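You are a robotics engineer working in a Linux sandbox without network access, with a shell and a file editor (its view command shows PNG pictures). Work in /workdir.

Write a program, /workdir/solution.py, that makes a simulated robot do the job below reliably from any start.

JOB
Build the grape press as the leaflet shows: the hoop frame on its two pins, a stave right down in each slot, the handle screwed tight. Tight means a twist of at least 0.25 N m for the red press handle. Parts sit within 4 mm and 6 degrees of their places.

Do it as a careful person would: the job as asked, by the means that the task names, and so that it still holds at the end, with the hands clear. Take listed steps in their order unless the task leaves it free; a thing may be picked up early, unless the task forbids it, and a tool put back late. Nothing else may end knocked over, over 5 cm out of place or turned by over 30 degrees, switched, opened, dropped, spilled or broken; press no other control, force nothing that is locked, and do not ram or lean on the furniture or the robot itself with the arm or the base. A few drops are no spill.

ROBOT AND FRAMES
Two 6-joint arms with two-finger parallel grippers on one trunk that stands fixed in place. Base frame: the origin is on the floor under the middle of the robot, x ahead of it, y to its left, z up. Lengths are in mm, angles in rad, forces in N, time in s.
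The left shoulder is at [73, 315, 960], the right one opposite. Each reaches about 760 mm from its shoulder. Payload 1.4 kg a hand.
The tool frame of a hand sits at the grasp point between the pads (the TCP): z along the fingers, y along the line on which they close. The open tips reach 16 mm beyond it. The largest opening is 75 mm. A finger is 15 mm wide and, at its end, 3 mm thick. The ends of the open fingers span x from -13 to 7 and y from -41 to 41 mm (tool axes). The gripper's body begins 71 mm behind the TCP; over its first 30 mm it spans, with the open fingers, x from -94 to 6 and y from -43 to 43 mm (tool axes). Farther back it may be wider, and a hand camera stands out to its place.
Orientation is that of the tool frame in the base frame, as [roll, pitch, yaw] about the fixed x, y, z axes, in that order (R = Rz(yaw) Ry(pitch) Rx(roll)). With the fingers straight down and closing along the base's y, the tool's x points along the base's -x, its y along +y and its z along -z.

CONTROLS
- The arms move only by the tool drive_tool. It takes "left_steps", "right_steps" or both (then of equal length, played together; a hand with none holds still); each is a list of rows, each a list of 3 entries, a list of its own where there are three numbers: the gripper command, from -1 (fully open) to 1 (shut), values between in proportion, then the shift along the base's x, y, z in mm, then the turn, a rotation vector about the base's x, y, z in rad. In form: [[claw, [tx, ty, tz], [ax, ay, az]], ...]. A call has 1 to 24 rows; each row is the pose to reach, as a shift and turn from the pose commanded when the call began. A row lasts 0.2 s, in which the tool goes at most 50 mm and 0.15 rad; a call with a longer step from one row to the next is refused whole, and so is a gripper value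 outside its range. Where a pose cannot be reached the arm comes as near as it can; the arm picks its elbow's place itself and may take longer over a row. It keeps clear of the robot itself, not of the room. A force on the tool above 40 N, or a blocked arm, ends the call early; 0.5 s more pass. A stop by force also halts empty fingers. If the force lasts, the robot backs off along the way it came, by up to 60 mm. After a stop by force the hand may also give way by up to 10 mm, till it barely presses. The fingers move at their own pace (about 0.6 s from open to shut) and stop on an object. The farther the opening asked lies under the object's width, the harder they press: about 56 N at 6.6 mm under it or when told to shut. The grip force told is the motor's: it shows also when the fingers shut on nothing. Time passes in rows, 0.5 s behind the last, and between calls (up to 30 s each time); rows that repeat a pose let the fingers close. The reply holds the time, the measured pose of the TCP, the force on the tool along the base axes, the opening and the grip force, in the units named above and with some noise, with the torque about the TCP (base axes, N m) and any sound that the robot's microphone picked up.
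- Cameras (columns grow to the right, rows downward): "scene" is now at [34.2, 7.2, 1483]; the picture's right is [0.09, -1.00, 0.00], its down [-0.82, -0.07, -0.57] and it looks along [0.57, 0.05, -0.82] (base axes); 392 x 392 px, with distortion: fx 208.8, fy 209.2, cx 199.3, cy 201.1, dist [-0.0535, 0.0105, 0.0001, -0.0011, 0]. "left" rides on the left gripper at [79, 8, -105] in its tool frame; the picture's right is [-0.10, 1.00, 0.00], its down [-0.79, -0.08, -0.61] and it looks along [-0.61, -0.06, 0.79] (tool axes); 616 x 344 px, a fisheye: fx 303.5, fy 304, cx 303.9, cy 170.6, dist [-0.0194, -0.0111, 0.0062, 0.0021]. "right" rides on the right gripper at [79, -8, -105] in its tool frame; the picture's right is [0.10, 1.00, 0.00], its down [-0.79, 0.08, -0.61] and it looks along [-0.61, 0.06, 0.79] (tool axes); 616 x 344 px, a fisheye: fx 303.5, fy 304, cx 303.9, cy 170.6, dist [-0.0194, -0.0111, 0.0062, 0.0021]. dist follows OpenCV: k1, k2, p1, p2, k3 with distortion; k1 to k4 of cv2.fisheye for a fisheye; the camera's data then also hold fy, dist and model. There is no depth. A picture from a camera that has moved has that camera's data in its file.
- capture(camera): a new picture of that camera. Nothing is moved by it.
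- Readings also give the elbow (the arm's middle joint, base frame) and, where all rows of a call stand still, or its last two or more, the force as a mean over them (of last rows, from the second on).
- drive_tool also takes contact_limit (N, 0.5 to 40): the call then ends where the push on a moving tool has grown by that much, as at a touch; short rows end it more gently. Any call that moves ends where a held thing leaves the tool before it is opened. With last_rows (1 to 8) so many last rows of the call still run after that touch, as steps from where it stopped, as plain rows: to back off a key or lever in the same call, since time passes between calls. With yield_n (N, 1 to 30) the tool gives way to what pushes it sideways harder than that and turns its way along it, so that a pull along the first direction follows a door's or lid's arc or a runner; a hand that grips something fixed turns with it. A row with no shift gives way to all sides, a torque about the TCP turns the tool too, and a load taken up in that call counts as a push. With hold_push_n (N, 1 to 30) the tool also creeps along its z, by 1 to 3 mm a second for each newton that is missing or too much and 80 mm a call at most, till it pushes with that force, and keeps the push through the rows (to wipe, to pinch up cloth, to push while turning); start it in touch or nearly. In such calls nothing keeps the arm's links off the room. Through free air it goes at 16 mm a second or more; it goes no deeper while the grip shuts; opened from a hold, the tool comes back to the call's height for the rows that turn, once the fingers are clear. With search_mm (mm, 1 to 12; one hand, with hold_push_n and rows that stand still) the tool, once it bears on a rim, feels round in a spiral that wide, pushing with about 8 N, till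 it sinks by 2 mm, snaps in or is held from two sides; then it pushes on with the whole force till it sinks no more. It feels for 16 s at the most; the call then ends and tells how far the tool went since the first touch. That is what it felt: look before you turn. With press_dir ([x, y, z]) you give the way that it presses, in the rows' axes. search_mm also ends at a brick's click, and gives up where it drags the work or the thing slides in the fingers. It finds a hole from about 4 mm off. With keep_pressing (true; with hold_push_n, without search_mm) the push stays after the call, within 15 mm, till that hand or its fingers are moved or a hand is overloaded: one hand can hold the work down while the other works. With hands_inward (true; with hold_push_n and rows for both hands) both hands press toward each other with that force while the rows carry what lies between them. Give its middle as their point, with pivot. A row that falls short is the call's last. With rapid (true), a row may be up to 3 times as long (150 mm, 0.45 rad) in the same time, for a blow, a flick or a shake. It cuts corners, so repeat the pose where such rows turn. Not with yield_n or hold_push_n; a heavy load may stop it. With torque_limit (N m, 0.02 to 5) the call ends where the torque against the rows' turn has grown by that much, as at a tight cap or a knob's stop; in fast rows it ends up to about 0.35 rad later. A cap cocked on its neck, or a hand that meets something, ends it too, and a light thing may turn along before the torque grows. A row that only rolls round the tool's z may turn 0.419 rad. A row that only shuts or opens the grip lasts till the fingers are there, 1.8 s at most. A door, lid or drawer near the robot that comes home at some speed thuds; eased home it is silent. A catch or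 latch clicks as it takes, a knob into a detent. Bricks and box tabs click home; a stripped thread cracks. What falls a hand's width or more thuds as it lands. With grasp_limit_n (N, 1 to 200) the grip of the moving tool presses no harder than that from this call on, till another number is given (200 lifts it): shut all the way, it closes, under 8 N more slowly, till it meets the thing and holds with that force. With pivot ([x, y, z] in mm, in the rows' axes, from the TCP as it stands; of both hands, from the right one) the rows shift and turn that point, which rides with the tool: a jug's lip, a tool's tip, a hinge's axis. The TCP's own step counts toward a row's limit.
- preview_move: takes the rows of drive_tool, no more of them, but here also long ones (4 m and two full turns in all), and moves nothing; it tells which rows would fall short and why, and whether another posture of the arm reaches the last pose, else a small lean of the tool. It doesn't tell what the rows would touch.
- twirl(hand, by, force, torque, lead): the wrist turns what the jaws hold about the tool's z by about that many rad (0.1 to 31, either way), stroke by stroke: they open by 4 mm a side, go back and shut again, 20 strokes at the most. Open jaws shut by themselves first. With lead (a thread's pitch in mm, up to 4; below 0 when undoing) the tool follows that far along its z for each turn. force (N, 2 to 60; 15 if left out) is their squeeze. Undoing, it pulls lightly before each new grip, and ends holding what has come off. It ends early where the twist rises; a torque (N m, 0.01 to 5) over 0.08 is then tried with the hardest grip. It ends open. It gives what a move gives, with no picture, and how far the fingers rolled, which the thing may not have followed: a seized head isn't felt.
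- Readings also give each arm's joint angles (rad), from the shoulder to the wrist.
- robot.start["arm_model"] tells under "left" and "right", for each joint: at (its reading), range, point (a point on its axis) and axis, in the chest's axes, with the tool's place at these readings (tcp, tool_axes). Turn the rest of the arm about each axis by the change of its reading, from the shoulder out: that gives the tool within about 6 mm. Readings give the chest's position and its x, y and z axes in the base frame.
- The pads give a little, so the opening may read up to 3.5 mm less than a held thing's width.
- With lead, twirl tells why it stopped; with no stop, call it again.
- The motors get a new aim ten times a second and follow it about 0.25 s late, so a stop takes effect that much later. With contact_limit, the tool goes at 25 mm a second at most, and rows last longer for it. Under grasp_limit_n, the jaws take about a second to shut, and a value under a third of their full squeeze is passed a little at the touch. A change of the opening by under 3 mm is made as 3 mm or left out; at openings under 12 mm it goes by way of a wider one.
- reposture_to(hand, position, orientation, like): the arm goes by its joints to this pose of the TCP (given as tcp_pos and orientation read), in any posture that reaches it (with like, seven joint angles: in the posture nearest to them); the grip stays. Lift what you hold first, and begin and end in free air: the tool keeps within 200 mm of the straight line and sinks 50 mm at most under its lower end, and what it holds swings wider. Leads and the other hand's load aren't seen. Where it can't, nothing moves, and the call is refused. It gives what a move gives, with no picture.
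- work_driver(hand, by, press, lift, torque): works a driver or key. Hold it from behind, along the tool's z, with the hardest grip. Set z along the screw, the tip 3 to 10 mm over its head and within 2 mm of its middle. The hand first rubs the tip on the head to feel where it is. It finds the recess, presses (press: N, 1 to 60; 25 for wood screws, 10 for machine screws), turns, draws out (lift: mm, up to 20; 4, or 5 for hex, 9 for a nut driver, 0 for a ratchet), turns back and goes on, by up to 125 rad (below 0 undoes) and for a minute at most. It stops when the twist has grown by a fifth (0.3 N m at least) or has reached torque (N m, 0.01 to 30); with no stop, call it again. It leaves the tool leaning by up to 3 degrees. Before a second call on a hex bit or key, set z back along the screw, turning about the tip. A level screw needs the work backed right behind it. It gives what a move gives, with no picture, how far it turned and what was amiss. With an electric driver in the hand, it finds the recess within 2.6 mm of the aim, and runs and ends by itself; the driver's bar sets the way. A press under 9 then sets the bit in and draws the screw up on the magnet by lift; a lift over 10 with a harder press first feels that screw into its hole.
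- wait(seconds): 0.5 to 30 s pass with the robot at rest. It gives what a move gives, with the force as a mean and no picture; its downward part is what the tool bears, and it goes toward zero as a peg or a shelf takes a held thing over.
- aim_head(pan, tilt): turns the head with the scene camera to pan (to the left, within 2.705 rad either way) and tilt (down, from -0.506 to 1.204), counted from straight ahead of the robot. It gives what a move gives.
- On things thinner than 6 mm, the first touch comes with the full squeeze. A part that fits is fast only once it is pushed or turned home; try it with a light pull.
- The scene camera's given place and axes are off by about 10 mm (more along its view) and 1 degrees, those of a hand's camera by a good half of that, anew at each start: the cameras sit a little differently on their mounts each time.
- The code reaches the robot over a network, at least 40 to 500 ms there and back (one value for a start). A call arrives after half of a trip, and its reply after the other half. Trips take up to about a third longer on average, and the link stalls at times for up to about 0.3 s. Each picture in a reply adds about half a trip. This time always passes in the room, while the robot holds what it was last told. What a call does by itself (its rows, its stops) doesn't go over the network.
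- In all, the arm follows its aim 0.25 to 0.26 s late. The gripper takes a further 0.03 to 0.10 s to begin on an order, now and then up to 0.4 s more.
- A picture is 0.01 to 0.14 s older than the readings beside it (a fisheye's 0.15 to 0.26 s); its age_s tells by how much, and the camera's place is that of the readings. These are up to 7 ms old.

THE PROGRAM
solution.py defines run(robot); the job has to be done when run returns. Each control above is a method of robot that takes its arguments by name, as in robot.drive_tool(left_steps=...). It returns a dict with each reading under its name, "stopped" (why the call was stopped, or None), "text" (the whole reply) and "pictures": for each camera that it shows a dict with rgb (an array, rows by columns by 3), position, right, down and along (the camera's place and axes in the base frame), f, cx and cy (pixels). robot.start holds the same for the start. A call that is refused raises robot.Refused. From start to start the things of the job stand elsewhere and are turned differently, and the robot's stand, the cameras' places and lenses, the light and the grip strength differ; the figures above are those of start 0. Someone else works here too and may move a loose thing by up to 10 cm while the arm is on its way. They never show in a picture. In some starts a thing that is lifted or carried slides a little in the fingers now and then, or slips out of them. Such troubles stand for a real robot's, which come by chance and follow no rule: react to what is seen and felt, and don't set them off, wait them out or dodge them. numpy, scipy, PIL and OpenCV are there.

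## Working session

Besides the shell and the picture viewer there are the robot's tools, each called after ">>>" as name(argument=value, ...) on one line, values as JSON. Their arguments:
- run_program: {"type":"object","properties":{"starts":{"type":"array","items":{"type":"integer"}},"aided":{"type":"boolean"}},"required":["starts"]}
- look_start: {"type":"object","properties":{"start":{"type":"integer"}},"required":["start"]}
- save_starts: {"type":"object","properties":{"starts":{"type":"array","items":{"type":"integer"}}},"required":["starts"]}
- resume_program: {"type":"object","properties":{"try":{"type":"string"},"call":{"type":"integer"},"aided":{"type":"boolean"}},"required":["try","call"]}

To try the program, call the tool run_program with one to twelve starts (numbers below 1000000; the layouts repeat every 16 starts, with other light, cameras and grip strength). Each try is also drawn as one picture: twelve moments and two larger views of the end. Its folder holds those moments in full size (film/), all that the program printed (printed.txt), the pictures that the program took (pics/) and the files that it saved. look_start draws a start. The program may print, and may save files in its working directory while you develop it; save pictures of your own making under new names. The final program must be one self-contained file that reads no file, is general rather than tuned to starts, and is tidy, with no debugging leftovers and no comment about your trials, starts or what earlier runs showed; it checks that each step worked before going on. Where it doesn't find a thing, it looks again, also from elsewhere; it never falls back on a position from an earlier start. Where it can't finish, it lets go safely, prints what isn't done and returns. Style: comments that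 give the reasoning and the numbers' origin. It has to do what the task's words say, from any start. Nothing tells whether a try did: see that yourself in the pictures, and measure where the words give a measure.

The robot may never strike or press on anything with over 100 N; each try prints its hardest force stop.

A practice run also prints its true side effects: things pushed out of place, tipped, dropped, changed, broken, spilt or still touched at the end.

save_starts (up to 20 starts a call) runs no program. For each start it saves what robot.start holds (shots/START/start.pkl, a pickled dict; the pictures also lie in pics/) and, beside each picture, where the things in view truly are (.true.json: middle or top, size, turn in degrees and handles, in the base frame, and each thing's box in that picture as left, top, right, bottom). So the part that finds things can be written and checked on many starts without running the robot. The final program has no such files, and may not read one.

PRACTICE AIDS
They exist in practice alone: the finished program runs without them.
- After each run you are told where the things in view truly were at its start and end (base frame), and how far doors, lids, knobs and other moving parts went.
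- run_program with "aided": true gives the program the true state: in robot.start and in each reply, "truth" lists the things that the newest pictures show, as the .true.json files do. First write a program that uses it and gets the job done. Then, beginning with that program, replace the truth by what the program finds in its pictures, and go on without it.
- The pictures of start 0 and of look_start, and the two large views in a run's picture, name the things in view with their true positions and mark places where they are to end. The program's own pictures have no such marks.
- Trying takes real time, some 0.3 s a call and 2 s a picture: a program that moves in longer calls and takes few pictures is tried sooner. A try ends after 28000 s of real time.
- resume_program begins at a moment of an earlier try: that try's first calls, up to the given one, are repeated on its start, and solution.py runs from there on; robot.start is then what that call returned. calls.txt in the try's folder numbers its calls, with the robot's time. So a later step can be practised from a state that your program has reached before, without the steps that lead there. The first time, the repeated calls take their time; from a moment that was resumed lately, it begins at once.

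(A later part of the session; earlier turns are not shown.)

```bash
cd /workdir && cat src/d_arm.py
```

```text
# ----------------------------------------------------------------------------------------------
# An arm: what its readings mean, and how to move it truly
# ----------------------------------------------------------------------------------------------

STIFFNESS = np.array([80e3, 80e3, 80e3, 10e3, 10e3, 10e3])  # N mm per rad of a joint's lag, from lag against force
# By how much friction holds each joint behind its command, turning backward and forward, as measured at rest.
LAGS = np.array([[-3.0, -13.0, -9.0, -1.0, -5.5, -5.0], [4.0, 11.5, 2.5, 4.5, 4.5, 3.0]]) * 1e-3
RUN_UP = np.array([10.0, 0.0, 0.0, 0.0, 9.0, 9.0]) * 1e-3  # more than the backlash of the joints that bear no weight
# An arm's errors, sized from comparing its readings with its camera: the six joints' zeros; the sag of three joints;
# two links' lengths and the sideways offset; a step at the tool; a step at the shoulder; and a rest that is local.
REST_ERROR = np.array([0.5, 0.5, 0.5, 2e-3, 2e-3, 2e-3])
ERROR_SIZE = np.r_[0.01, 0.02, 0.02, 0.055, 0.025, 0.035, 0.01, 0.01, 0.01, 3.0, 3.0, 3.0,
                   1.0, 1.0, 3.0, 6e-3, 6e-3, 1e-3, 12.0, 6.0, 7.0, 8e-3, 8e-3, 1e-3, REST_ERROR]
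NO_WRENCH = np.zeros(6)


class Setback(Exception):
    """A step did not work; it can be tried again."""


def true_pose(side, q, errors):
    upper, fore, hand = np.sin(np.cumsum(q[1:4]) - [0.0, FOREARM_BEND, 0.0])
    q = q + errors[:6]
    q[1:4] += errors[6:9] * [0.6 * upper + 0.4 * fore, fore, hand]  # sag grows with the weight's lever
    elbow, wrist, T = links(side, q)
    shoulder = ARM_AXIS[side] + rot_z(q[0]) @ SHOULDER
    T[:3, 3] += errors[9:12] @ [(elbow - shoulder) / UPPER_ARM, (wrist - elbow) / FOREARM, toward(q[0] + np.pi / 2)]
    T = shifted(T @ moved(np.eye(4), errors[12:18]), -shoulder)
    return moved(shifted(moved(np.eye(4), errors[18:24]) @ T, shoulder), errors[24:])


class Arm(Placed):
    """T is the tool's true pose as far as it is known. Paths are lists of joint angles, one for each row."""

    def __init__(self, robot, side, on_reply):
        self.robot, self.side, self.on_reply = robot, side, on_reply
        self.axis, self.errors = ARM_AXIS[side], np.zeros(len(ERROR_SIZE))
        self.parent, self.step, self.lags, self.turned = None, np.zeros(6), LAGS.copy(), np.zeros(6)
        self.load, self.claw, self.q = None, -1.0, None
        self.hand = Body('hand', hand_shape(OPEN), np.eye(4))
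        self.hand.parent = self
        self.read(robot.start)
        self.aim, self.commanded, self.in_step = self.q, forward(side, self.q), False

    def read(self, reply):
        turn = Rotation.from_euler('xyz', reply[self.side + '_orientation']).as_matrix()
        self.q = joints_for(self.side, pose(turn, reply[self.side + '_tcp_pos']))
        self.posture, self.width = list(reply[self.side + '_joint angles']), reply[self.side + '_grip_width']
        self.local, self.hand.shape = self.pose_at(self.q), hand_shape(round(self.width * 2) / 2)

    def pose_at(self, q):
        return true_pose(self.side, q, self.errors)

    def slopes(self):
        return slopes(lambda errors: true_pose(self.side, self.q, errors), self.errors)

    def correct(self, change):
        self.errors = self.errors + change
        self.local = self.pose_at(self.q)

    def solve(self, T, rounds=3):
        """The joint readings at which the tool truly has the pose T."""
        told = T
        for _ in range(rounds):
            q = joints_for(self.side, told)
            told = T @ inv(self.pose_at(q)) @ forward(self.side, q)
        return joints_for(self.side, told)

    def resync(self):
        """Rows count from the pose last commanded, which is unknown at first and after a stop. This sets it."""
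        self.commanded = forward(self.side, self.q)
        turn = Rotation.from_matrix(self.commanded[:3, :3]).as_euler('xyz')
        self.on_reply(self.robot.reposture_to(hand=self.side, position=self.commanded[:3, 3].tolist(),
                                              orientation=turn.tolist(), like=self.posture))
        self.aim, self.in_step = self.q, True

    def send(self, poses):
        """Plays commanded poses, with more rows between them where a step would be too long."""
        rows, last = [], self.commanded
        for T in poses:
            step = step_between(last, T)
            n = int(max(np.linalg.norm(step[:3]) / 48.0, np.linalg.norm(step[3:]) / 0.145)) + 1
            rows += [moved(last, step * (k + 1) / n) for k in range(n)]
            last = T
        for part in np.array_split(np.array(rows), (len(rows) + 23) // 24):
            steps = [step_between(self.commanded, T) for T in part]
            reply = self.robot.drive_tool(**{self.side + '_steps': [[self.claw, s[:3].tolist(), s[3:].tolist()] for s in steps]})
            self.commanded = part[-1]
            self.on_reply(reply)
            if reply['stopped']:
                self.aim, self.commanded, self.in_step = self.q, forward(self.side, self.q), False
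                raise Setback(f'the {self.side} arm stopped: {reply["stopped"]}')

    def lead(self, q, wrench):
        """How far the joints' commands must lead for the tool to exert the wrench and bear its load."""
        if self.load is not None:
            weight = WEIGHTS[self.load.kind] * UP
            lever = self.pose_at(q)[:3, :3] @ apply(self.load.local, self.load.shape.box.mean(0))
            wrench = wrench + np.r_[weight, np.cross(lever, weight)]
        return slopes(lambda angles: forward(self.side, angles), q).T @ wrench / STIFFNESS if wrench.any() else 0.0

    def follow(self, path, wrench=NO_WRENCH, hold=1):
        """Goes along the path, each joint led by its lag. The wrench may be one for each row."""
        poses = []
        for q, exerted in zip(path, np.broadcast_to(wrench, (len(path), 6))):
            change, self.aim = q - self.aim, q
            back = (change * self.turned < 0.0) & (np.abs(change) > 6e-4)
            self.turned = np.where(back, change, self.turned + np.copysign(change, self.turned))  # since it last reversed
            lag = np.where(self.turned < 0.0, *self.lags)
            lag[1] *= 0.1 + 0.9 * np.linalg.norm((forward(self.side, q)[:3, 3] - self.axis)[:2]) / 480.0  # grows with the load
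            poses.append(forward(self.side, q + lag + self.lead(q, exerted)))
        self.send(poses + poses[-1:] * hold)

    def learn_lags(self):
        """To be called at rest in free air. The joints stick and slip, so one miss counts only in part."""
        ran = np.abs(self.turned) > np.where(RUN_UP > 0.0, 0.005, 0.025)
        self.lags[(self.turned >= 0.0).astype(int), np.arange(6)] += 0.3 * ran * np.clip(self.aim - self.q, -0.008, 0.008)

    def line(self, T, pace):
        """The path straight from the pose aimed at to T, at up to pace mm a row."""
        start = self.pose_at(self.aim)
        step = step_between(start, T)
        n = int(max(np.linalg.norm(step[:3]), 300.0 * np.linalg.norm(step[3:])) / pace) + 1
        return [self.solve(moved(start, step * (k + 1) / n)) for k in range(n)]

    def slide(self, by, pace=12.0, wrench=NO_WRENCH):
        """Shifts the tool straight; returns by how much it falls short, as a vector."""
        goal = shifted(self.pose_at(self.aim), by)
        self.follow(self.line(goal, pace), wrench)
        return goal[:3, 3] - self.at

    def settle(self, T, path=(), rounds=4):
        """Comes to rest at T in free air, ready to go straight down from there.

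        The three sideways joints always come from the same side, so their backlash repeats. Sinking leaves
        them as they are, so the run-up is repeated till they stand right."""
        q = self.solve(T)
        for _ in range(rounds):
            self.follow([*path] + [q - share * RUN_UP for share in (1.0, 1.0, 0.6, 0.3, 0.0)])
            if np.linalg.norm(T[:3, 3] - self.at) > 30.0:
                self.in_step = False
                raise Setback(f'the {self.side} arm did not get to its place')
            self.learn_lags()
            path, miss = (), step_between(self.pose_at(np.where(RUN_UP > 0.0, self.q, q)), T)
            if np.linalg.norm(miss[:3]) < 0.8 and np.linalg.norm(miss[3:]) < 0.006:
                break

    def aim_grip(self, width):
        """Sets the opening for the rows to come; 0 holds with the full force."""
        self.claw = float(np.clip(1.0 - 2.0 * width / OPEN, -1.0, 1.0))

    def open_to(self, width):
        self.aim_grip(width)
        self.send([self.commanded] * 2)
```

```bash
cd /workdir && cat src/b_vision.py
```

```text
# ----------------------------------------------------------------------------------------------
# Pictures, and fitting of known shapes to their edges
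# ----------------------------------------------------------------------------------------------

class Placed:
    """Something with a pose T. It may ride on a parent, and a fit that is under way shifts it by step."""

    def place(self, T, parent=None):
        self.parent, self.step = parent, np.zeros(6)
        self.local = T.copy() if parent is None else inv(parent.T) @ T

    @property
    def T(self):
        T = self.local if self.parent is None else self.parent.T @ self.local
        return moved(T, self.step) if self.step.any() else T

    @property
    def at(self):
        return self.T[:3, 3]

    @property
    def yaw(self):
        return bearing(self.T[:3, 0])

    def rides_on(self, other):
        return self is other or (self.parent is not None and self.parent.rides_on(other))

    def slopes(self):
        """The steps per unit of its errors. These are a step in the parent's axes."""
        return np.eye(6) if self.parent is None else np.kron(np.eye(2), self.parent.T[:3, :3])

    def correct(self, change):
        self.local = moved(self.local, change)


class View(Placed):
    """One picture with its lens. T is the camera's pose (columns: right, down, along)."""

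    def __init__(self, pic, teal=None):
        self.rgb = np.ascontiguousarray(pic['rgb'])
        self.focal = np.array([pic['f'], pic.get('fy', pic['f'])], float)
        self.centre = np.array([pic['cx'], pic['cy']], float)
        self.dist = np.asarray(pic['dist'], float)
        self.fisheye = pic.get('model') == 'fisheye'
        u, _, vt = np.linalg.svd(np.c_[pic['right'], pic['down'], pic['along']])
        self.given = pose(u @ vt, pic['position'])
        self.place(self.given)
        # A root of the intensity shows the edges of the dark frame as well as those of pale wood.
        self.soft = cv2.GaussianBlur(self.rgb.astype(np.float32), (0, 0), 0.7)
        r, g, b = cv2.split(np.sqrt(self.soft + 12.0) * 20.0)
        tone = cv2.merge([(r + g + b) / 3.0, r - g, 0.6 * ((r + g) / 2.0 - b)])
        self.gx = cv2.Sobel(tone, cv2.CV_32F, 1, 0, ksize=3, scale=0.125)
        self.gy = cv2.Sobel(tone, cv2.CV_32F, 0, 1, ksize=3, scale=0.125)
        logs = np.log(self.soft + 10.0)
        self.colour = np.dstack([logs[..., 0] - logs[..., 1], logs[..., 1] - logs[..., 2], self.soft[..., 1]])
        self.teal = self.table_colour(teal)
        self.stuff = self.stuff_maps()

    def table_colour(self, known):
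        """The table top's (log red/green, log green/blue, green): the white balance for all else."""
        colour = self.colour[4::6, 4::6].reshape(-1, 3)
        colour = colour[colour[:, 2] > 70.0]
        # Nothing else in the room is nearly as poor in red as the table top.
        limit = np.percentile(colour[:, 0], 5) + 0.05 if known is None else known[0] + 0.04
        top = colour[colour[:, 0] < limit]
        if len(top) < 60:
            return known if known is not None else np.array([-0.17, 0.07, 160.0])
        return np.median(top, 0) if known is None else np.r_[known[:2], np.median(top[:, 2])]

    def stuff_maps(self):
        """For each material, how much each pixel looks like it (0 to 1).

        Against the table, the two log ratios rise by about (0.6, 0.55) on wood, (1.4, 0) on red paint,
        (0.4, 1) on brass and (0.3, 0.1) on bare steel; the dark parts are less than half as bright."""
        bright = self.colour[..., 2] / self.teal[2]
        # Sunlight bleaches the top: where it is 1.5 times as bright, its first ratio is 0.15 higher.
        warm = self.colour[..., 0] - self.teal[0] - 0.15 * ramp(bright, 1.0, 1.5)
        yellow = self.colour[..., 1] - self.teal[1]
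        red = ramp(warm - yellow, 0.35, 0.75) * ramp(warm, 0.4, 0.8)
        wood = ramp(warm + yellow, 0.4, 0.75) * ramp(yellow, 0.12, 0.3) * (1 - red)
        plain = (1 - red) * (1 - wood)
        grey = ramp(warm, 0.08, 0.22)
        maps = {'red': red, 'wood': wood, 'brass': wood * ramp(yellow - warm, -0.3, 0.1),
                'steel': grey * plain * ramp(bright, 0.15, 0.35) * ramp(bright, 1.4, 1.1),
                'iron': np.maximum(ramp(bright, 0.55, 0.35), ramp(warm, 0.04, 0.14) * ramp(bright, 1.0, 0.75)) * plain,
                'black': ramp(bright, 0.7, 0.4) * plain, 'table': (1 - grey) * ramp(bright, 0.3, 0.5)}
        return {name: m.astype(np.float32) for name, m in maps.items()}

    def lens(self, X):
        """Pixels of points given in the camera's own axes."""
        k = self.dist
        if self.fisheye:
            r = np.hypot(X[..., 0], X[..., 1]) + 1e-9
            t = np.minimum(np.arctan2(r, X[..., 2]), 1.5)
            t2 = t * t
            xy = X[..., :2] * (t * (1 + t2 * (k[0] + t2 * (k[1] + t2 * (k[2] + t2 * k[3])))) / r)[..., None]
        else:
            z = np.maximum(X[..., 2], 1.0)
            a, b = X[..., 0] / z, X[..., 1] / z
            r2 = a * a + b * b
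            g = 1 + r2 * (k[0] + r2 * (k[1] + r2 * k[4]))
            xy = np.stack([a * g + 2 * k[2] * a * b + k[3] * (r2 + 2 * a * a),
                           b * g + k[2] * (r2 + 2 * b * b) + 2 * k[3] * a * b], -1)
        return xy * self.focal + self.centre

    def project(self, P):
        return self.lens(apply(inv(self.T), P))

    def rays(self, uv):
        """Unit directions, in the base frame, of the given pixels."""
        K = np.array([[self.focal[0], 0, self.centre[0]], [0, self.focal[1], self.centre[1]], [0, 0, 1]])
        uv = np.asarray(uv, float).reshape(-1, 1, 2)
        xy = (cv2.fisheye.undistortPoints if self.fisheye else cv2.undistortPoints)(uv, K, self.dist)
        return unit(np.c_[xy.reshape(-1, 2), np.ones(len(uv))]) @ self.T[:3, :3].T

    def on_level(self, uv, z):
        d = self.rays(uv)
        return self.at + d * ((z - self.at[2]) / np.minimum(d[:, 2], -1e-3))[:, None]

    def inside(self, uv, margin=3.0):
        h, w = self.rgb.shape[:2]
        ok = (uv[..., 0] > margin) & (uv[..., 0] < w - 1 - margin) & (uv[..., 1] > margin) & (uv[..., 1] < h - 1 - margin)
        if self.fisheye:  # the lens's circle ends a little over 310 px from the centre
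            ok &= np.linalg.norm(uv - self.centre, axis=-1) < 300.0
        return ok

    def edge_strength(self, uv, normal):
        """Change of tone across the normals at the pixels, less a share of the change along them."""
        gx, gy = lookup(self.gx, uv), lookup(self.gy, uv)
        nx, ny = normal[..., :1], normal[..., 1:]
        across = np.linalg.norm(gx * nx + gy * ny, axis=-1)
        along = np.linalg.norm(gy * nx - gx * ny, axis=-1)
        return np.maximum(across - 0.7 * along, 0.0)


def lookup(image, uv):
    """Interpolated values of an image at an array of pixels."""
    flat = np.asarray(uv, np.float32).reshape(-1, 2)
    n = len(flat)
    grid = np.zeros((n // 1024 + 1, 1024, 2), np.float32)  # remap takes only a 2D map of bounded size
    grid.reshape(-1, 2)[:n] = flat
    out = cv2.remap(image, grid, None, cv2.INTER_LINEAR, borderMode=cv2.BORDER_REPLICATE)
    return out.reshape((-1,) + image.shape[2:])[:n].reshape(uv.shape[:-1] + image.shape[2:])


class Shape:
    """A part as the camera sees it: sharp edges, outlines of round stretches, and convex solids that hide."""
    SPACING = 3.0  # mm between the points that stand for an edge
    PLANES = 12    # faces of each solid; fewer are padded

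    def __init__(self, stuff, levels=None, turns=(0.0,), crowded=False):
        """For find: two heights at which the footprint shows, the yaws to try, and whether it stands among others."""
        self.stuff, self.levels, self.turns, self.crowded = stuff, levels, turns, crowded
        self.points, self.tangents = np.zeros((0, 3)), np.zeros((0, 3))
        self.rounds, self.balls = [], []
        self.solids, self.corners = np.zeros((0, self.PLANES + 2, 4)), []

    def line(self, a, b):
        a, b = np.asarray(a, float), np.asarray(b, float)
        n = max(1, int(np.linalg.norm(b - a) / self.SPACING + 0.37))
        self.points = np.r_[self.points, a + (b - a) * ((np.arange(n) + 0.5) / n)[:, None]]
        self.tangents = np.r_[self.tangents, np.tile(unit(b - a), (n, 1))]

    def loop(self, corners):
        for a, b in zip(corners, np.roll(corners, -1, 0)):
            self.line(a, b)

    def circle(self, r, z, at=(0.0, 0.0), start=0.0, end=2 * np.pi):
        n = max(10, int((end - start) * r / self.SPACING + 0.37))
        a = start + (np.arange(n) + 0.5) * (end - start) / n
        self.points = np.r_[self.points, np.c_[at[0] + r * np.cos(a), at[1] + r * np.sin(a), np.full(n, z)]]
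        self.tangents = np.r_[self.tangents, np.c_[-np.sin(a), np.cos(a), np.zeros(n)]]

    def solid(self, corners):
        self.corners.append(np.asarray(corners, float))
        self.box = np.array([extreme(np.concatenate(self.corners), 0) for extreme in (np.min, np.max)])
        planes = ConvexHull(self.corners[-1]).equations
        planes = planes[np.unique(np.round(planes * [50, 50, 50, 1] + 0.123), axis=0, return_index=True)[1]]
        self.solids = np.r_[self.solids, np.resize(planes, (1, self.PLANES + 2, 4))]

    def prism(self, outline, z0, z1, edges=True):
        low, high = (np.c_[outline, np.full(len(outline), z)] for z in (z0, z1))
        self.solid(np.r_[low, high])
        if edges:
            self.loop(low)
            self.loop(high)
            for a, b in zip(low, high):
                self.line(a, b)

    def cone(self, r0, z0, r1, z1, at=(0.0, 0.0), rims=(True, True), hides=True):
        """An upright cylinder or cone."""
        self.rounds.append((np.array([at[0], at[1], z0]), np.array([at[0], at[1], z1]), r0, r1))
        for wanted, r, z in zip(rims, (r0, r1), (z0, z1)):
            if wanted:
                self.circle(r, z, at)
        if hides:
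            a = np.arange(self.PLANES) * 2 * np.pi / self.PLANES
            self.solid(np.concatenate([np.c_[at[0] + r * np.cos(a), at[1] + r * np.sin(a), np.full(len(a), z)]
                                       for r, z in ((r0, z0), (r1, z1))]))

    def edges_from(self, eye):
        """Edge points and their directions for a camera at eye (in the shape's own frame)."""
        points, tangents = [self.points], [self.tangents]
        for a, b, r0, r1 in self.rounds:
            length = np.linalg.norm(b - a)
            axis = (b - a) / length
            height = (eye - a) @ axis
            off = eye - a - height * axis
            away = np.linalg.norm(off) + 1e-9
            cos = (r0 + (r1 - r0) * height / length) / away
            if abs(cos) < 0.97:
                n = max(1, int(length / self.SPACING + 0.37))
                for side in (-1, 1):
                    out = (cos * off + side * np.sqrt(1 - cos * cos) * np.cross(axis, off)) / away
                    p, q = a + r0 * out, b + r1 * out
                    points.append(p + (q - p) * ((np.arange(n) + 0.5) / n)[:, None])
                    tangents.append(np.tile(unit(q - p), (n, 1)))
        for middle, r in self.balls:
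            sight = unit(eye - middle)
            u = unit(np.cross(sight, [1.0, 0.0, 1e-3]))
            v = np.cross(sight, u)
            a = np.linspace(-2.2, 2.2, 13)[:, None] + (np.pi / 2 if v @ (middle * [1, 1, 0]) > 0 else -np.pi / 2)
            points.append(middle + r * (np.cos(a) * u + np.sin(a) * v))
            tangents.append(np.cos(a) * v - np.sin(a) * u)
        return np.concatenate(points), np.concatenate(tangents)

    def hides(self, eye, points, grow):
        """Which points lie behind the solids (grown by grow mm), all in the shape's own frame."""
        hidden = np.zeros(len(points), bool)
        rays = (points - eye).astype(np.float32)
        for planes in self.solids.astype(np.float32):
            room = (grow - planes[:, :3] @ eye - planes[:, 3]).astype(np.float32)
            rate = rays @ planes[:, :3].T
            t = room / np.where(np.abs(rate) < 1e-6, 1e-6, rate)
            enter = np.where(rate < -1e-6, t, 0.0).max(1)
            leave = np.where(rate > -1e-6, t, 1.0).min(1)
            hidden |= enter < np.minimum(leave, 1.0)
        return hidden

    def distance(self, points):
        """How far points lie outside the solids; beside an edge it tells a little less than the truth."""
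        return np.min(np.max(self.solids[:, :, :3] @ points.T + self.solids[:, :, 3:], 1), 0)


class Body(Placed):
    """A shape at a pose. A fit leaves in it how many of its edge points were in sight, and the share that matched."""

    def __init__(self, kind, shape, T, parent=None):
        self.kind, self.shape, self.seen, self.match = kind, shape, 0, 0.0
        self.place(T, parent)

    def outline(self, view):
        """The pixels of the body's solids, each as a convex polygon."""
        to_camera = inv(view.T) @ self.T
        solids = [apply(to_camera, corners) for corners in self.shape.corners]
        return [cv2.convexHull(np.clip(view.lens(X), -2e3, 2e3).round().astype(np.int32)) for X in solids if X[:, 2].min() > 5.0]


def doubt(across, up, tilt_deg, turn_deg):
    """The covariance of a step."""
    return np.diag(np.maximum(np.r_[across, across, up, np.radians([tilt_deg, tilt_deg, turn_deg])], 1e-5) ** 2)


def visible_edges(view, body, screens):
    """The edge points of a body that the camera has in sight, and their directions (body's frame)."""
    T, camera = body.T, view.at
    eye = apply(inv(T), camera)
    points, tangents = body.shape.edges_from(eye)
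    keep = view.inside(view.project(apply(T, points))) & (np.abs(np.sum(unit(points - eye) * tangents, 1)) < 0.97)
    points, tangents = points[keep], tangents[keep]
    for screen in [body] + [other for other in screens if other is not body]:
        if len(points):
            to_screen = inv(screen.T)
            start, ends = apply(to_screen, camera), apply(to_screen @ T, points)
            low, high = screen.shape.box
            if np.all(np.minimum(start, ends.min(0)) < high) and np.all(np.maximum(start, ends.max(0)) > low):
                keep = ~screen.shape.hides(start, ends, 1.0 if screen.kind == 'hand' and screen is not body else -0.4)
                points, tangents = points[keep], tangents[keep]
    return points, tangents


def image_normals(view, T, points, tangents):
    uv = view.project(apply(T, points))
    d = unit(view.project(apply(T, points + 0.5 * tangents)) - uv + 1e-12)
    return uv, np.stack([-d[..., 1], d[..., 0]], -1)


def pixel_slopes(view, P, normal, pivot):
    """The pixels of the points P, and how far they move along their normals per step about the pivot."""
    uv = view.project(P + 0.1 * np.eye(4, 3, -1)[:, None])
    slope = np.sum((uv[1:] - uv[0]) * normal, -1).T / 0.1
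    return uv[0], np.c_[slope, np.cross(P - pivot, slope)]


def outlines(view, bodies, screens):
    """The bodies' visible outlines: for each point its material, place, and the way out in the picture."""
    found = []
    for body in bodies:
        points, tangents = visible_edges(view, body, screens)
        if len(points):
            T = body.T
            uv, normal = image_normals(view, T, points, tangents)
            rays = view.rays(np.r_[uv - 2.0 * normal, uv + 2.0 * normal])
            hit = np.zeros(len(rays), bool)
            for alike in (other for other in bodies if other.shape.stuff == body.shape.stuff):
                back = inv(alike.T)
                hit |= alike.shape.hides(apply(back, view.at), apply(back, view.at + 3000.0 * rays), 0.3)
            side, P = 1.0 * hit[:len(uv)] - hit[len(uv):], apply(T, points)
            found += [(body.shape.stuff, P[k], normal[k] * side[k]) for k in np.flatnonzero(side)]
    return found


def search(view, bodies, screens, covariance, tries=1000):
    """Coarse step before fit: shifts the first body (the others ride on it) within its doubt so that each
    outline has its material inside and not outside. Returns that contrast, up to 1."""
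    rng = np.random.default_rng(0)
    found = outlines(view, bodies, screens)
    if len(found) < 8:
        return 0.0
    stuffs, P, normal = (np.array(column) for column in zip(*found[::len(found) // 160 + 1]))
    pivot, root = bodies[0].at, np.linalg.cholesky(covariance)
    best, width = np.zeros((1, 6)), 1.0
    for gap in (4.0, 3.0, 2.0, 1.5):
        draws = best[rng.integers(len(best), size=tries)] + rng.normal(size=(tries, 6)) * width
        draws[:len(best)] = best
        steps = draws @ root.T
        turns = Rotation.from_rotvec(steps[:, 3:]).as_matrix()
        uv = view.project((P - pivot) @ turns.transpose(0, 2, 1) + pivot + steps[:, None, :3])
        contrast = np.zeros(tries)
        for stuff in sorted(set(stuffs)):
            own = stuffs == stuff
            blurred = cv2.GaussianBlur(view.stuff[stuff], (0, 0), 0.6 * gap)
            at, out = uv[:, own], gap * normal[own]
            contrast += np.sum(lookup(blurred, at - out) - lookup(blurred, at + out), 1) / len(P)
        order = np.argsort(0.003 * np.sum(draws ** 2, 1) - contrast)
        best, width = draws[order[:12]], width * 0.35
    bodies[0].step = bodies[0].step + steps[order[0]]
    return float(contrast[order[0]])


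def find_edges(view, uv, normal, reach):
    """The three best edges within reach px across each point: their pixels and weights."""
    steps = np.arange(-reach - 1, reach + 1.01, 0.5)
    at = uv[:, None] + steps[:, None] * normal[:, None]
    along = np.stack([normal[:, 1], -normal[:, 0]], -1)[:, None]
    s = sum(view.edge_strength(at + k * along, normal[:, None]) for k in (-1.0, 0.0, 1.0)) / 3.0
    before, here, after = s[:, :-2], s[:, 1:-1], s[:, 2:]
    peak = np.where((here > before) & (here >= after) & (here > 1.5), here, 0.0)
    best = np.argsort(-peak, 1)[:, :3]
    before, here, after, peak = (np.take_along_axis(a, best, 1) for a in (before, here, after, peak))
    offset = steps[1:-1][best] + np.clip(0.25 * (after - before) / np.maximum(2 * here - before - after, 1e-6), -0.3, 0.3)
    weight = peak ** 2 / (peak ** 2 + 25.0) * np.sqrt(peak / (peak[:, :1] + 1e-6))
    return uv[:, None] + offset[..., None] * normal[:, None], weight


def fit(view, bodies, screens, covariance, reach):
    """Sets the first body's step so that the bodies' edges lie on the picture's; returns the covariance that remains.

    Each edge point weighs the edges near it by strength and closeness, in a window that narrows from
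    reach px to about one."""
    anchor, prior = bodies[0], np.linalg.inv(covariance)
    A = prior
    for window in ([reach] if reach > 3.5 else []) + [3.0, 2.0]:
        sights = [visible_edges(view, body, screens) for body in bodies]
        owner = np.concatenate([np.full(len(points), k) for k, (points, _) in enumerate(sights)])
        points, tangents = (np.concatenate([sight[k] @ body.T[:3, :3].T + (1 - k) * (body.at - anchor.at)
                                            for body, sight in zip(bodies, sights)]) @ anchor.T[:3, :3] for k in (0, 1))
        matched = np.zeros(len(points), bool)
        if len(points):
            uv, normal = image_normals(view, anchor.T, points, tangents)
            found, weight = find_edges(view, uv, normal, window)
            for sigma in np.geomspace(0.55 * window, max(0.6, 0.22 * window), 5):
                uv, J = pixel_slopes(view, apply(anchor.T, points), normal, anchor.at)
                gaps = np.sum((found - uv[:, None]) * normal[:, None], -1)
                w = weight * np.exp(-0.5 * (gaps / sigma) ** 2)
                gap = np.sum(w * gaps, 1) / (w.sum(1) + 1e-9)
                # Neighbouring points err alike: each counts as good to 1.2 px only, and less where there are many.
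                trust = w.sum(1) / (w.sum(1) + 0.15) / 1.2 ** 2 / (1.0 + len(points) / 150.0)
                A = prior + J.T @ (J * trust[:, None])
                anchor.step = anchor.step + np.linalg.solve(A, J.T @ (trust * gap) - prior @ anchor.step)
            matched = np.max(weight * (np.abs(gaps) < 1.0), 1) > 0.25
        for k, body in enumerate(bodies):
            body.seen = int(np.sum(owner == k))
            body.match = np.sum(matched[owner == k]) / max(body.seen, 1)
    return np.linalg.inv(A)


def track(view, bodies, screens, covariance):
    """Fits a rigid group, with a search first if its doubt spans more than a few pixels.
    Returns the share of its edge points that match, and the covariance that remains."""
    P, tangents = bodies[0].shape.edges_from(apply(inv(bodies[0].T), view.at))
    uv, normal = image_normals(view, bodies[0].T, P, tangents)
    J = pixel_slopes(view, apply(bodies[0].T, P), normal, bodies[0].at)[1][view.inside(uv)]
    blur = np.sqrt(np.sum((J @ covariance) * J) / max(len(J), 1))
    if blur > 2.5:
        search(view, bodies, screens, covariance)
    remaining = fit(view, bodies, screens, covariance, min(2.0 + 2.0 * blur, 6.0))
    return sum(body.match * body.seen for body in bodies) / max(sum(body.seen for body in bodies), 1), remaining


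def find(view, shape, screens, middle, radius, top, cell=4.0):
    """Likely poses, with scores up to 1, for a shape that stands within radius of the middle and on the top (a polygon).

    Seen on its levels, the picture shows its material over its footprint and the table around that."""
    size = np.abs(shape.box[:, :2]).max() * 1.2 + 18.0
    k, n = int(size / cell), int((radius + size) / cell)
    X, Y = np.meshgrid(middle[0] + cell * np.arange(-n, n + 1), middle[1] + cell * np.arange(-n, n + 1))
    covered = np.zeros(view.rgb.shape[:2], np.uint8)
    for screen in screens:
        for polygon in screen.outline(view):
            cv2.fillConvexPoly(covered, polygon, 1)
    free = 1.0 - cv2.dilate(covered, np.ones((3, 3))).astype(np.float32)
    layers = np.dstack([free, view.stuff[shape.stuff], 1.0 - view.stuff['table']])
    pixels = [view.project(np.dstack([X, Y, np.full(X.shape, TABLE_Z + z)])) for z in shape.levels]
    levels = np.min([lookup(layers, uv) * view.inside(uv)[..., None] for uv in pixels], 0)
    sight, own, strange = (np.ascontiguousarray(levels[..., 0] * layer) for layer in (1.0, levels[..., 1], levels[..., 2]))
    wrong = own if shape.crowded else (2 * own + strange) / 3
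    patch = np.stack(np.meshgrid(*[cell * np.arange(-k, k + 1)] * 2, [shape.levels[0]]), -1).reshape(-1, 3)
    allowed = (np.hypot(X - middle[0], Y - middle[1]) <= radius) & (depth_in(top, np.dstack([X, Y])) > 10.0)
    scores = []
    for yaw in shape.turns:
        outside = shape.distance(patch @ rot_z(yaw)).reshape(2 * k + 1, 2 * k + 1)
        inner, ring = (mask.astype(np.float32) / mask.sum() for mask in (outside < 0.0, (outside > 4.0) & (outside < 14.0)))
        seen, good, ring_seen, bad = (cv2.filter2D(layer, -1, mask) for layer, mask in
                                      ((sight, inner), (own, inner), (sight, ring), (wrong, ring)))
        scores.append((good / (0.8 * seen + 0.2) - bad / (0.8 * ring_seen + 0.2)) * (allowed & (seen > 0.35)))
    score, turn = np.max(scores, 0), np.argmax(scores, 0)
    likely = []
    while len(likely) < 3 and score.max() > max(0.15, 0.6 * likely[0][0] if likely else 0.0):
        i = np.unravel_index(np.argmax(score), score.shape)
        likely.append((float(score[i]), upright(X[i], Y[i], TABLE_Z, shape.turns[turn[i]])))
        score[np.hypot(X - X[i], Y - Y[i]) < 22.0] = 0.0
    return likely


def depth_in(polygon, xy):
    """How far points lie inside a convex polygon."""
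    sides = ConvexHull(polygon).equations
    return -np.max(np.asarray(xy)[..., :2] @ sides[:, :2].T + sides[:, 2], -1)
```

```bash
cd /workdir && cat src/e_world.py src/f_plan.py
```

```text
# ----------------------------------------------------------------------------------------------
# What is where
# ----------------------------------------------------------------------------------------------

class Filter:
    """One Kalman filter over the errors of everything that is placed. A picture measures one thing against another."""

    def __init__(self):
        self.P, self.slots = np.zeros((0, 0)), {}

    def reset(self, member, covariance):
        """Gives a member a fresh doubt about its place on its parent."""
        if member not in self.slots:
            self.slots[member] = slice(len(self.P), len(self.P) + len(covariance))
            self.P = block_diag(self.P, covariance)
        slot = self.slots[member]
        self.P[slot, :] = self.P[:, slot] = 0.0
        self.P[slot, slot] = covariance

    def widen(self, member, covariance):
        self.P[self.slots[member], self.slots[member]] += covariance

    def own_doubt(self, member):
        return self.P[self.slots[member], self.slots[member]]

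    def relative(self, body, other):
        """The steps of the body against the other per unit of each error, and their covariance."""
        H = np.zeros((6, len(self.P)))
        for sign, member in ((1.0, body), (-1.0, other)):
            while member is not None:
                if member in self.slots:
                    lever = np.eye(6)
                    lever[:3, 3:] = np.cross(np.eye(3), body.at - member.at).T
                    H[:, self.slots[member]] += sign * lever @ member.slopes()
                member = member.parent
        return H, H @ self.P @ H.T + doubt(0.15, 0.15, 0.05, 0.05)

    def absorb(self, H, before, step, after):
        """Takes in a measured step that has narrowed the covariance from before to after."""
        gain = np.linalg.solve(before, H @ self.P).T
        self.P = self.P - gain @ (before - after) @ gain.T
        self.P = (self.P + self.P.T) / 2
        change = gain @ step
        for member, slot in self.slots.items():
            member.correct(change[slot])

    def drift(self, arm, kept):
        """An arm's local error is partly another after it has moved."""
        rest = slice(self.slots[arm].stop - 6, self.slots[arm].stop)
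        self.P[rest, :] *= kept
        self.P[:, rest] *= kept
        self.P[rest, rest] += np.diag((1.0 - kept ** 2) * REST_ERROR ** 2)
        arm.correct(np.r_[np.zeros(len(ERROR_SIZE) - 6), (kept - 1.0) * arm.errors[-6:]])


LOOSE = ('base', 'rack', 'frame', 'board', 'strainer', 'block', 'block', 'block', 'collar', 'handle')  # large ones first


class World:
    """The two arms, their cameras and the parts."""

    def __init__(self, robot):
        self.robot, self.filter, self.bodies, self.eyes, self.teal = robot, Filter(), [], {}, {}
        self.arms = [Arm(robot, side, self.note) for side in ARM_AXIS]
        self.ahead = robot.start['head pan, tilt'][0]  # the head starts out facing the job
        self.top = self.top_view = None
        for arm in self.arms:
            self.filter.reset(arm, np.diag(ERROR_SIZE ** 2))
            # Large as the single errors are, they leave the tool within some millimetres of its reading.
            H, before = self.filter.relative(arm, None)
            self.filter.absorb(H, before, np.zeros(6), np.linalg.inv(np.linalg.inv(before) + np.linalg.inv(doubt(7.0, 7.0, 90, 90))))

    def note(self, reply):
        for arm in self.arms:
            before = arm.q
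            arm.read(reply)
            way = np.linalg.norm(arm.q - before)
            if way > 0.003:
                self.filter.drift(arm, 0.9 * np.exp(-way / 0.8))

    def all(self, kind):
        return [body for body in self.bodies if body.kind == kind]

    def one(self, kind):
        return self.all(kind)[0]

    def put(self, body, T, parent, covariance):
        """Notes a body's new place."""
        if body not in self.bodies:
            self.bodies.append(body)
        body.place(T, parent)
        self.filter.reset(body, covariance)

    def screens(self):
        return self.bodies + [arm.hand for arm in self.arms]

    def capture(self, arm=None):
        """A picture from an arm's camera, or from the head's."""
        name = arm.side if arm else 'scene'
        reply = self.robot.capture(camera=name)
        view = View(reply['pictures'][name], self.teal.get(name))
        self.teal.setdefault(name, view.teal)
        told = inv(forward(name, arm.q)) @ view.given if arm else view.given
        if name not in self.eyes:
            self.eyes[name] = Placed()
            self.eyes[name].place(arm.T @ told if arm else told, arm)
            self.filter.reset(self.eyes[name], doubt(4.0, 4.0, 0.4, 0.4) if arm else doubt(10.0, 14.0, 0.9, 0.9))
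        view.place(self.eyes[name].T, self.eyes[name])
        return view

    def measure(self, view, group, enough=0.4):
        """Fits a rigid group and, if enough of its edges match, learns from it. Returns whether they did."""
        H, before = self.filter.relative(group[0], view)
        match, after = track(view, group, self.screens(), before)
        step, group[0].step = group[0].step, np.zeros(6)
        if match < enough or sum(body.seen for body in group) < 15:
            return False
        self.filter.absorb(H, before, step, after)
        return True

    def group(self, body):
        """The body, and what rides on it at a well-known place."""
        riders = [other for other in self.bodies if other is not body and other.rides_on(body)]
        return [body] + [other for other in riders if np.trace(self.filter.own_doubt(other)[:3, :3]) < 12.0]

    def share_in_sight(self, view, body):
        whole = len(body.shape.edges_from(apply(inv(body.T), view.at))[0])
        return len(visible_edges(view, body, self.screens())[0]) / whole

    def look(self, arm, *singles):
        """Takes a picture and learns from all that stands near on the table, then from each of the singles.
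        What isn't at its place is sought round about. Returns the view and the bodies that were seen."""
        view, seen = self.capture(arm), []
        if arm and arm.width > OPEN - 1.0:  # open fingers show how the camera sits on its mount
            self.measure(view, [arm.hand])
        standing = [body for body in self.bodies if body.parent is None
                    and (arm is None or np.linalg.norm(body.at - view.at) < 620.0) and self.share_in_sight(view, body) > 0.12]
        missed = []
        for body in sorted(standing, key=lambda body: -body.shape.box[1, 0] / np.linalg.norm(body.at - view.at)):
            (seen if self.measure(view, [b for b in self.group(body) if b is body or b not in singles]) else missed).append(body)
        seen += [body for body in missed if self.share_in_sight(view, body) > 0.25 and self.locate(view, body, body.at, 130.0)]
        seen += [body for body in singles if body.parent is not None and self.measure(view, [body])]
        return view, seen

    def locate(self, view, body, middle, radius):
        """Seeks a body on the table by its colour, checks the likely places by their edges, and takes the best."""
        riders = [other for other in self.bodies if other is not body and other.rides_on(body)]
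        screens = [other for other in self.screens() if not other.rides_on(body)]
        former, best, merit = body.T, None, 0.0
        rough = doubt(9.0, 1.5, 0.4, 7.0)
        for score, T in find(view, SHAPES['full rack' if body.kind == 'rack' else body.kind], screens, middle, radius, self.table()):
            body.place(T)
            search(view, [body] + riders, screens + [body] + riders, doubt(16.0, 1.5, 0.4, 8.0) if len(body.shape.points) > 200 else rough)
            match = track(view, [body] + riders, screens + [body] + riders, rough / 9.0)[0]
            if match > 0.45 and score * match > max(merit, 0.2):
                best, merit = upright(*body.at[:2], TABLE_Z, body.yaw), score * match
        body.place(former)
        if best is None:
            return False
        self.put(body, best, None, doubt(12.0, 0.2, 0.05, 6.0))
        H, before = self.filter.relative(body, view)
        self.filter.absorb(H, before, np.zeros(6), np.linalg.inv(np.linalg.inv(before) + np.linalg.inv(doubt(3.0, 6.0, 90, 90))))
        self.measure(view, [body] + riders)
        return True

    def find_lugs(self, view, frame):
        """The ring fits in twelve ways, and only the lugs tell which is right. Returns whether one stood out."""
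        former, rings, merits = frame.T, [], []
        screens = [other for other in self.screens() if other is not frame]
        for yaw in (0.0, np.pi / 12):
            ring = Body('ring', SHAPES['ring'], former @ upright(0.0, 0.0, 0.0, yaw))
            rings.append((track(view, [ring], screens, doubt(2.0, 0.5, 0.3, 8.0))[0], ring))
        ring = max(rings, key=lambda entry: entry[0])[1]
        for yaw in yaws(30, 180):
            lugs, slight = Body('lugs', SHAPES['lugs'], ring.T @ upright(0.0, 0.0, 0.0, yaw)), doubt(0.7, 0.3, 0.1, 0.7)
            contrast = search(view, [lugs], screens + [ring], slight, tries=60)
            fit(view, [lugs], screens + [ring], slight, 2.0)
            merits.append(contrast * lugs.match * ramp(lugs.seen, 0.0, 25.0))
        second, best = np.sort(merits)[-2:]
        if best < 0.15 + 1.5 * second:  # lugs in plain sight give about 0.5, bare table under 0.1
            return False
        self.put(frame, upright(*ring.at[:2], TABLE_Z, ring.yaw + np.argmax(merits) * np.pi / 6), None, doubt(4.0, 0.2, 0.05, 3.0))
        return self.measure(view, [frame])

    def table(self):
        """The table top's outline, by the head camera's place as it is now known."""
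        return self.top_view.on_level(self.top, TABLE_Z)[:, :2]

    def find_table(self, view):
        plain = cv2.morphologyEx((view.stuff['table'] > 0.6).astype(np.uint8), cv2.MORPH_OPEN, np.ones((3, 3)))
        _, labels, sizes, _ = cv2.connectedComponentsWithStats(cv2.dilate(plain, np.ones((2, 2))))
        rows, columns = np.nonzero((labels == 1 + np.argmax(sizes[1:, cv2.CC_STAT_AREA])) & (plain > 0))
        self.top, self.top_view = cv2.convexHull(np.c_[columns, rows]).reshape(-1, 2), view

    def missing(self):
        return list((Counter(LOOSE) - Counter(body.kind for body in self.bodies)).elements())

    def discover(self, view):
        """Seeks all that hasn't been found yet."""
        for kind in self.missing():
            middle = self.one('base').at if self.all('base') else 550.0 * toward(self.ahead)
            body = Body(kind, SHAPES[kind], np.eye(4))
            staves = [Body('stave', SHAPES['stave'], pocket, body) for pocket in POCKETS if kind == 'rack']
            self.bodies += staves
            if self.locate(view, body, middle, 640.0):
                for stave in staves:
                    self.put(stave, stave.T, body, doubt(0.8, 0.3, 1.0, 2.0))
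            else:
                self.bodies = [other for other in self.bodies if other not in staves]


# ----------------------------------------------------------------------------------------------
# Keeping clear
# ----------------------------------------------------------------------------------------------

class Room:
    """What stands in an arm's way at this moment."""
    AMPLE = 25.0  # gaps are told up to this

    def __init__(self, world, arm, ignore=()):
        self.arm = arm
        self.things = [body for body in world.screens() if not body.rides_on(arm) and body not in ignore]
        self.backs = [inv(body.T) for body in self.things]
        self.middles = np.array([apply(body.T, body.shape.box.mean(0)) for body in self.things])
        self.radii = np.array([np.linalg.norm(np.ptp(body.shape.box, axis=0)) / 2 for body in self.things])

    def gap(self, T, width, load=None):
        """The least gap around the hand at the pose T, and around a load that it holds."""
        spheres = hand_spheres(round(width))
        if load is not None:
            points = apply(load.local, load.shape.points[::2])
            spheres = np.r_[spheres, np.c_[points, np.zeros(len(points))]]
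        return self.gap_around(apply(T, spheres[:, :3]), spheres[:, 3])

    def gap_around(self, P, radii):
        gap = min(self.AMPLE, np.min(P[:, 2] - radii) - TABLE_Z)
        low, high = (P - radii[:, None]).min(0), (P + radii[:, None]).max(0)
        apart = np.linalg.norm(self.middles - np.clip(self.middles, low, high), axis=1) - self.radii
        for k in np.flatnonzero(apart < gap):
            shape, local = self.things[k].shape, apply(self.backs[k], P)
            near = np.max(np.maximum(shape.box[0] - local, local - shape.box[1]), 1) - radii < gap
            if near.any():
                gap = min(gap, np.min(shape.distance(local[near]) - radii[near]))
        return gap

    def raised(self, q, level):
        """The joints with the tool lifted to the level, and drawn in as far as that needs."""
        T = forward(self.arm.side, q)
        if T[2, 3] >= level:
            return q
        for inward in np.arange(0.0, 200.0, 10.0):
            up = joints_for(self.arm.side, shifted(T, (level - T[2, 3]) * UP - inward * toward(q[0])))
            if up[2] > LOWEST[2] + 0.05:
                break
        return np.clip(up, LOWEST, HIGHEST)

    def route(self, goal, width, pace=35.0):
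        """A clear path to the goal's joints: straight by the joints, at the lowest level at which that is free."""
        arm = self.arm
        ends = [arm.pose_at(q) for q in (arm.aim, goal)]
        tight = [self.gap(T, width, arm.load) - 2.0 for T in ends]
        for level in TABLE_Z + np.array([0.0, 100.0, 150.0, 200.0, 240.0, 280.0, 320.0, 360.0]):
            corners, path = [arm.aim, self.raised(arm.aim, level), self.raised(goal, level), goal], []
            for a, b in zip(corners, corners[1:]):
                far = np.linalg.norm(step_between(forward(arm.side, a), forward(arm.side, b))[:3])
                n = int(max(far / pace, np.abs(b - a).max() / 0.11) * 1.3) + 2
                if np.abs(b - a).max() > 1e-6:  # eased at both ends, for the arm trails and would cut the corners
                    path += [a + (b - a) * share for share in 0.5 - 0.5 * np.cos(np.linspace(0.0, np.pi, n + 1)[1:])]
            between = [(a + b) / 2 for a, b in zip(path, path[1:])]
            for T in map(arm.pose_at, path[::-1] + between):
                # Near the ends the gap may be as small as it is there.
                wanted = min(18.0, *(gap + 0.2 * np.linalg.norm(T[:3, 3] - end[:3, 3]) for gap, end in zip(tight, ends)))
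                if self.gap(T, width, arm.load) < wanted:
                    break
            else:
                return path
        raise Setback(f'no clear way for the {arm.side} arm')


# ----------------------------------------------------------------------------------------------
# Choosing a grip
# ----------------------------------------------------------------------------------------------

# A way to hold a part: the fingers' heading and the pinched spot in the part's frame, the height of the
# fingertips' lowest corner, the part's width there, and the opening with which to come and go.
Hold = namedtuple('Hold', 'heading x y tips width opening')
HOLDS = {'strainer': [Hold(0.0, 0.0, 0.0, 7.0, 31.6, 50.0)],
         'board': [Hold(0.0, 0.0, 0.0, 18.5, 40.0, 58.0)],
         'block': [Hold(0.0, x, 0.0, 5.0, 34.0, 48.0) for x in (0.0, -24.0)],
         'collar': [Hold(0.0, 0.0, 0.0, 8.0, 36.8, 56.0)],
         'handle': [Hold(heading, 0.0, 0.0, 7.0, 31.0, 47.0) for heading in (0.0, -0.45, 0.45)],
         'stave': [Hold(0.0, 0.0, 0.0, 98.0, STAVE_THICKNESS, 20.0), Hold(np.pi / 2, 0.0, 0.0, 98.0, STAVE_WIDTH, 35.0)],
         # The frame is taken by a side of its upper hoop, but not where a post thickens it.
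         'frame': [Hold(angle + way * np.pi / 2, *(SLOT_AT * toward(angle)[:2]), 63.0, 16.0, 28.0)
                   for angle in np.radians([30, 60, 120, 150]) for way in (-1, 1)]}
ANY_WAY, BOTH_WAYS = yaws(12, 360), yaws(180, 360)
ALIKE = {'strainer': ANY_WAY, 'board': ANY_WAY, 'collar': ANY_WAY,  # the turns that leave a part looking the same
         'block': BOTH_WAYS, 'handle': BOTH_WAYS, 'stave': BOTH_WAYS, 'frame': BOTH_WAYS}
TILTS = np.radians([0, 10, 18, 25, 31, 37, 42, 47, 52, 57])

# A part's place: its pose on a parent (None for the table); the height over it at which the part is still in
# free air; the greatest height from which it may be let go; and the turns that are equally right.
Place = namedtuple('Place', 'parent local entry slack turns')
Grip = namedtuple('Grip', 'arm hold G turn place_turn')  # G is the tool's pose in the part's frame


def spun(T, yaw):
    return T @ upright(0.0, 0.0, 0.0, yaw)


def pose_of(place):
    return place.local if place.parent is None else place.parent.T @ place.local


def tool_on(hold, tilt):
    R = tool_axes(hold.heading, tilt)
    corners = (np.array([[7.0, 0.0, 16.0], [-6.8, 0.0, 16.0]]) - PINCH) @ R.T
    return pose(R, [hold.x, hold.y, hold.tips - corners[:, 2].min()] - R @ PINCH)


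def awkwardness(arm, poses):
    """How badly the worst of the poses suits the arm; infinite if one is out of reach."""
    worst = 0.0
    for T in poses:
        if leeway(joints_for(arm.side, T)) < -0.25:
            return np.inf
        q = arm.solve(T, 2)
        if leeway(q) < 0.02:
            return np.inf
        worst = max(worst, 1.2 * ramp(leeway(q), 0.4, 0.0) ** 2 + 0.25 * q[4] ** 2 + 0.08 * q[5] ** 2)
    return worst


def best_turn(room, T, turns, G, lifts, opening):
    """Of the equivalent turns, the one at which the hand does best at all the lifts over the pose: (cost, turn)."""
    options = []
    for turn in turns:
        poses = [shifted(spun(T, turn) @ G, lift * UP) for lift in lifts]
        options.append((awkwardness(room.arm, poses), turn, poses))
    best = (np.inf, 0.0)
    for cost, turn, poses in sorted(options, key=lambda option: option[0]):
        if cost < best[0]:
            gap = min(room.gap(T, opening) for T in poses)
            if gap > 1.0:
                best = min(best, (cost + 0.8 * ramp(gap, 6.0, 1.0), turn))
    return best


def choose_grip(world, arms, part, place, where=None):
    """The best Grip for taking the part (at where, if not where it is) and for putting it in its place; or None.
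    Without a place, taking it is enough."""
    best, least = None, np.inf
    for arm in arms:
        room = Room(world, arm, ignore=[part])
        for tilt, hold in itertools.product(TILTS, HOLDS[part.kind]):
            # Leaning fingers reach farther, but their camera sees less of what is under them. A little lean is best.
            G, cost = tool_on(hold, tilt), 1.5 * (tilt - 0.2) ** 2 + 0.01 * abs(hold.x) * (part.kind == 'block')
            turn = place_turn = 0.0
            if cost < least:
                more, turn = best_turn(room, part.T if where is None else where, ALIKE[part.kind], G, (0.0, 25.0, 55.0), hold.opening)
                cost += more
            if cost < least and place is not None:
                lifts = (place.slack, (place.slack + place.entry) / 2, place.entry)
                more, place_turn = best_turn(room, pose_of(place), place.turns, G, lifts, hold.opening)
                cost += more
            if cost < least:
                best, least = Grip(arm, hold, G, turn, place_turn), cost
    return best
```

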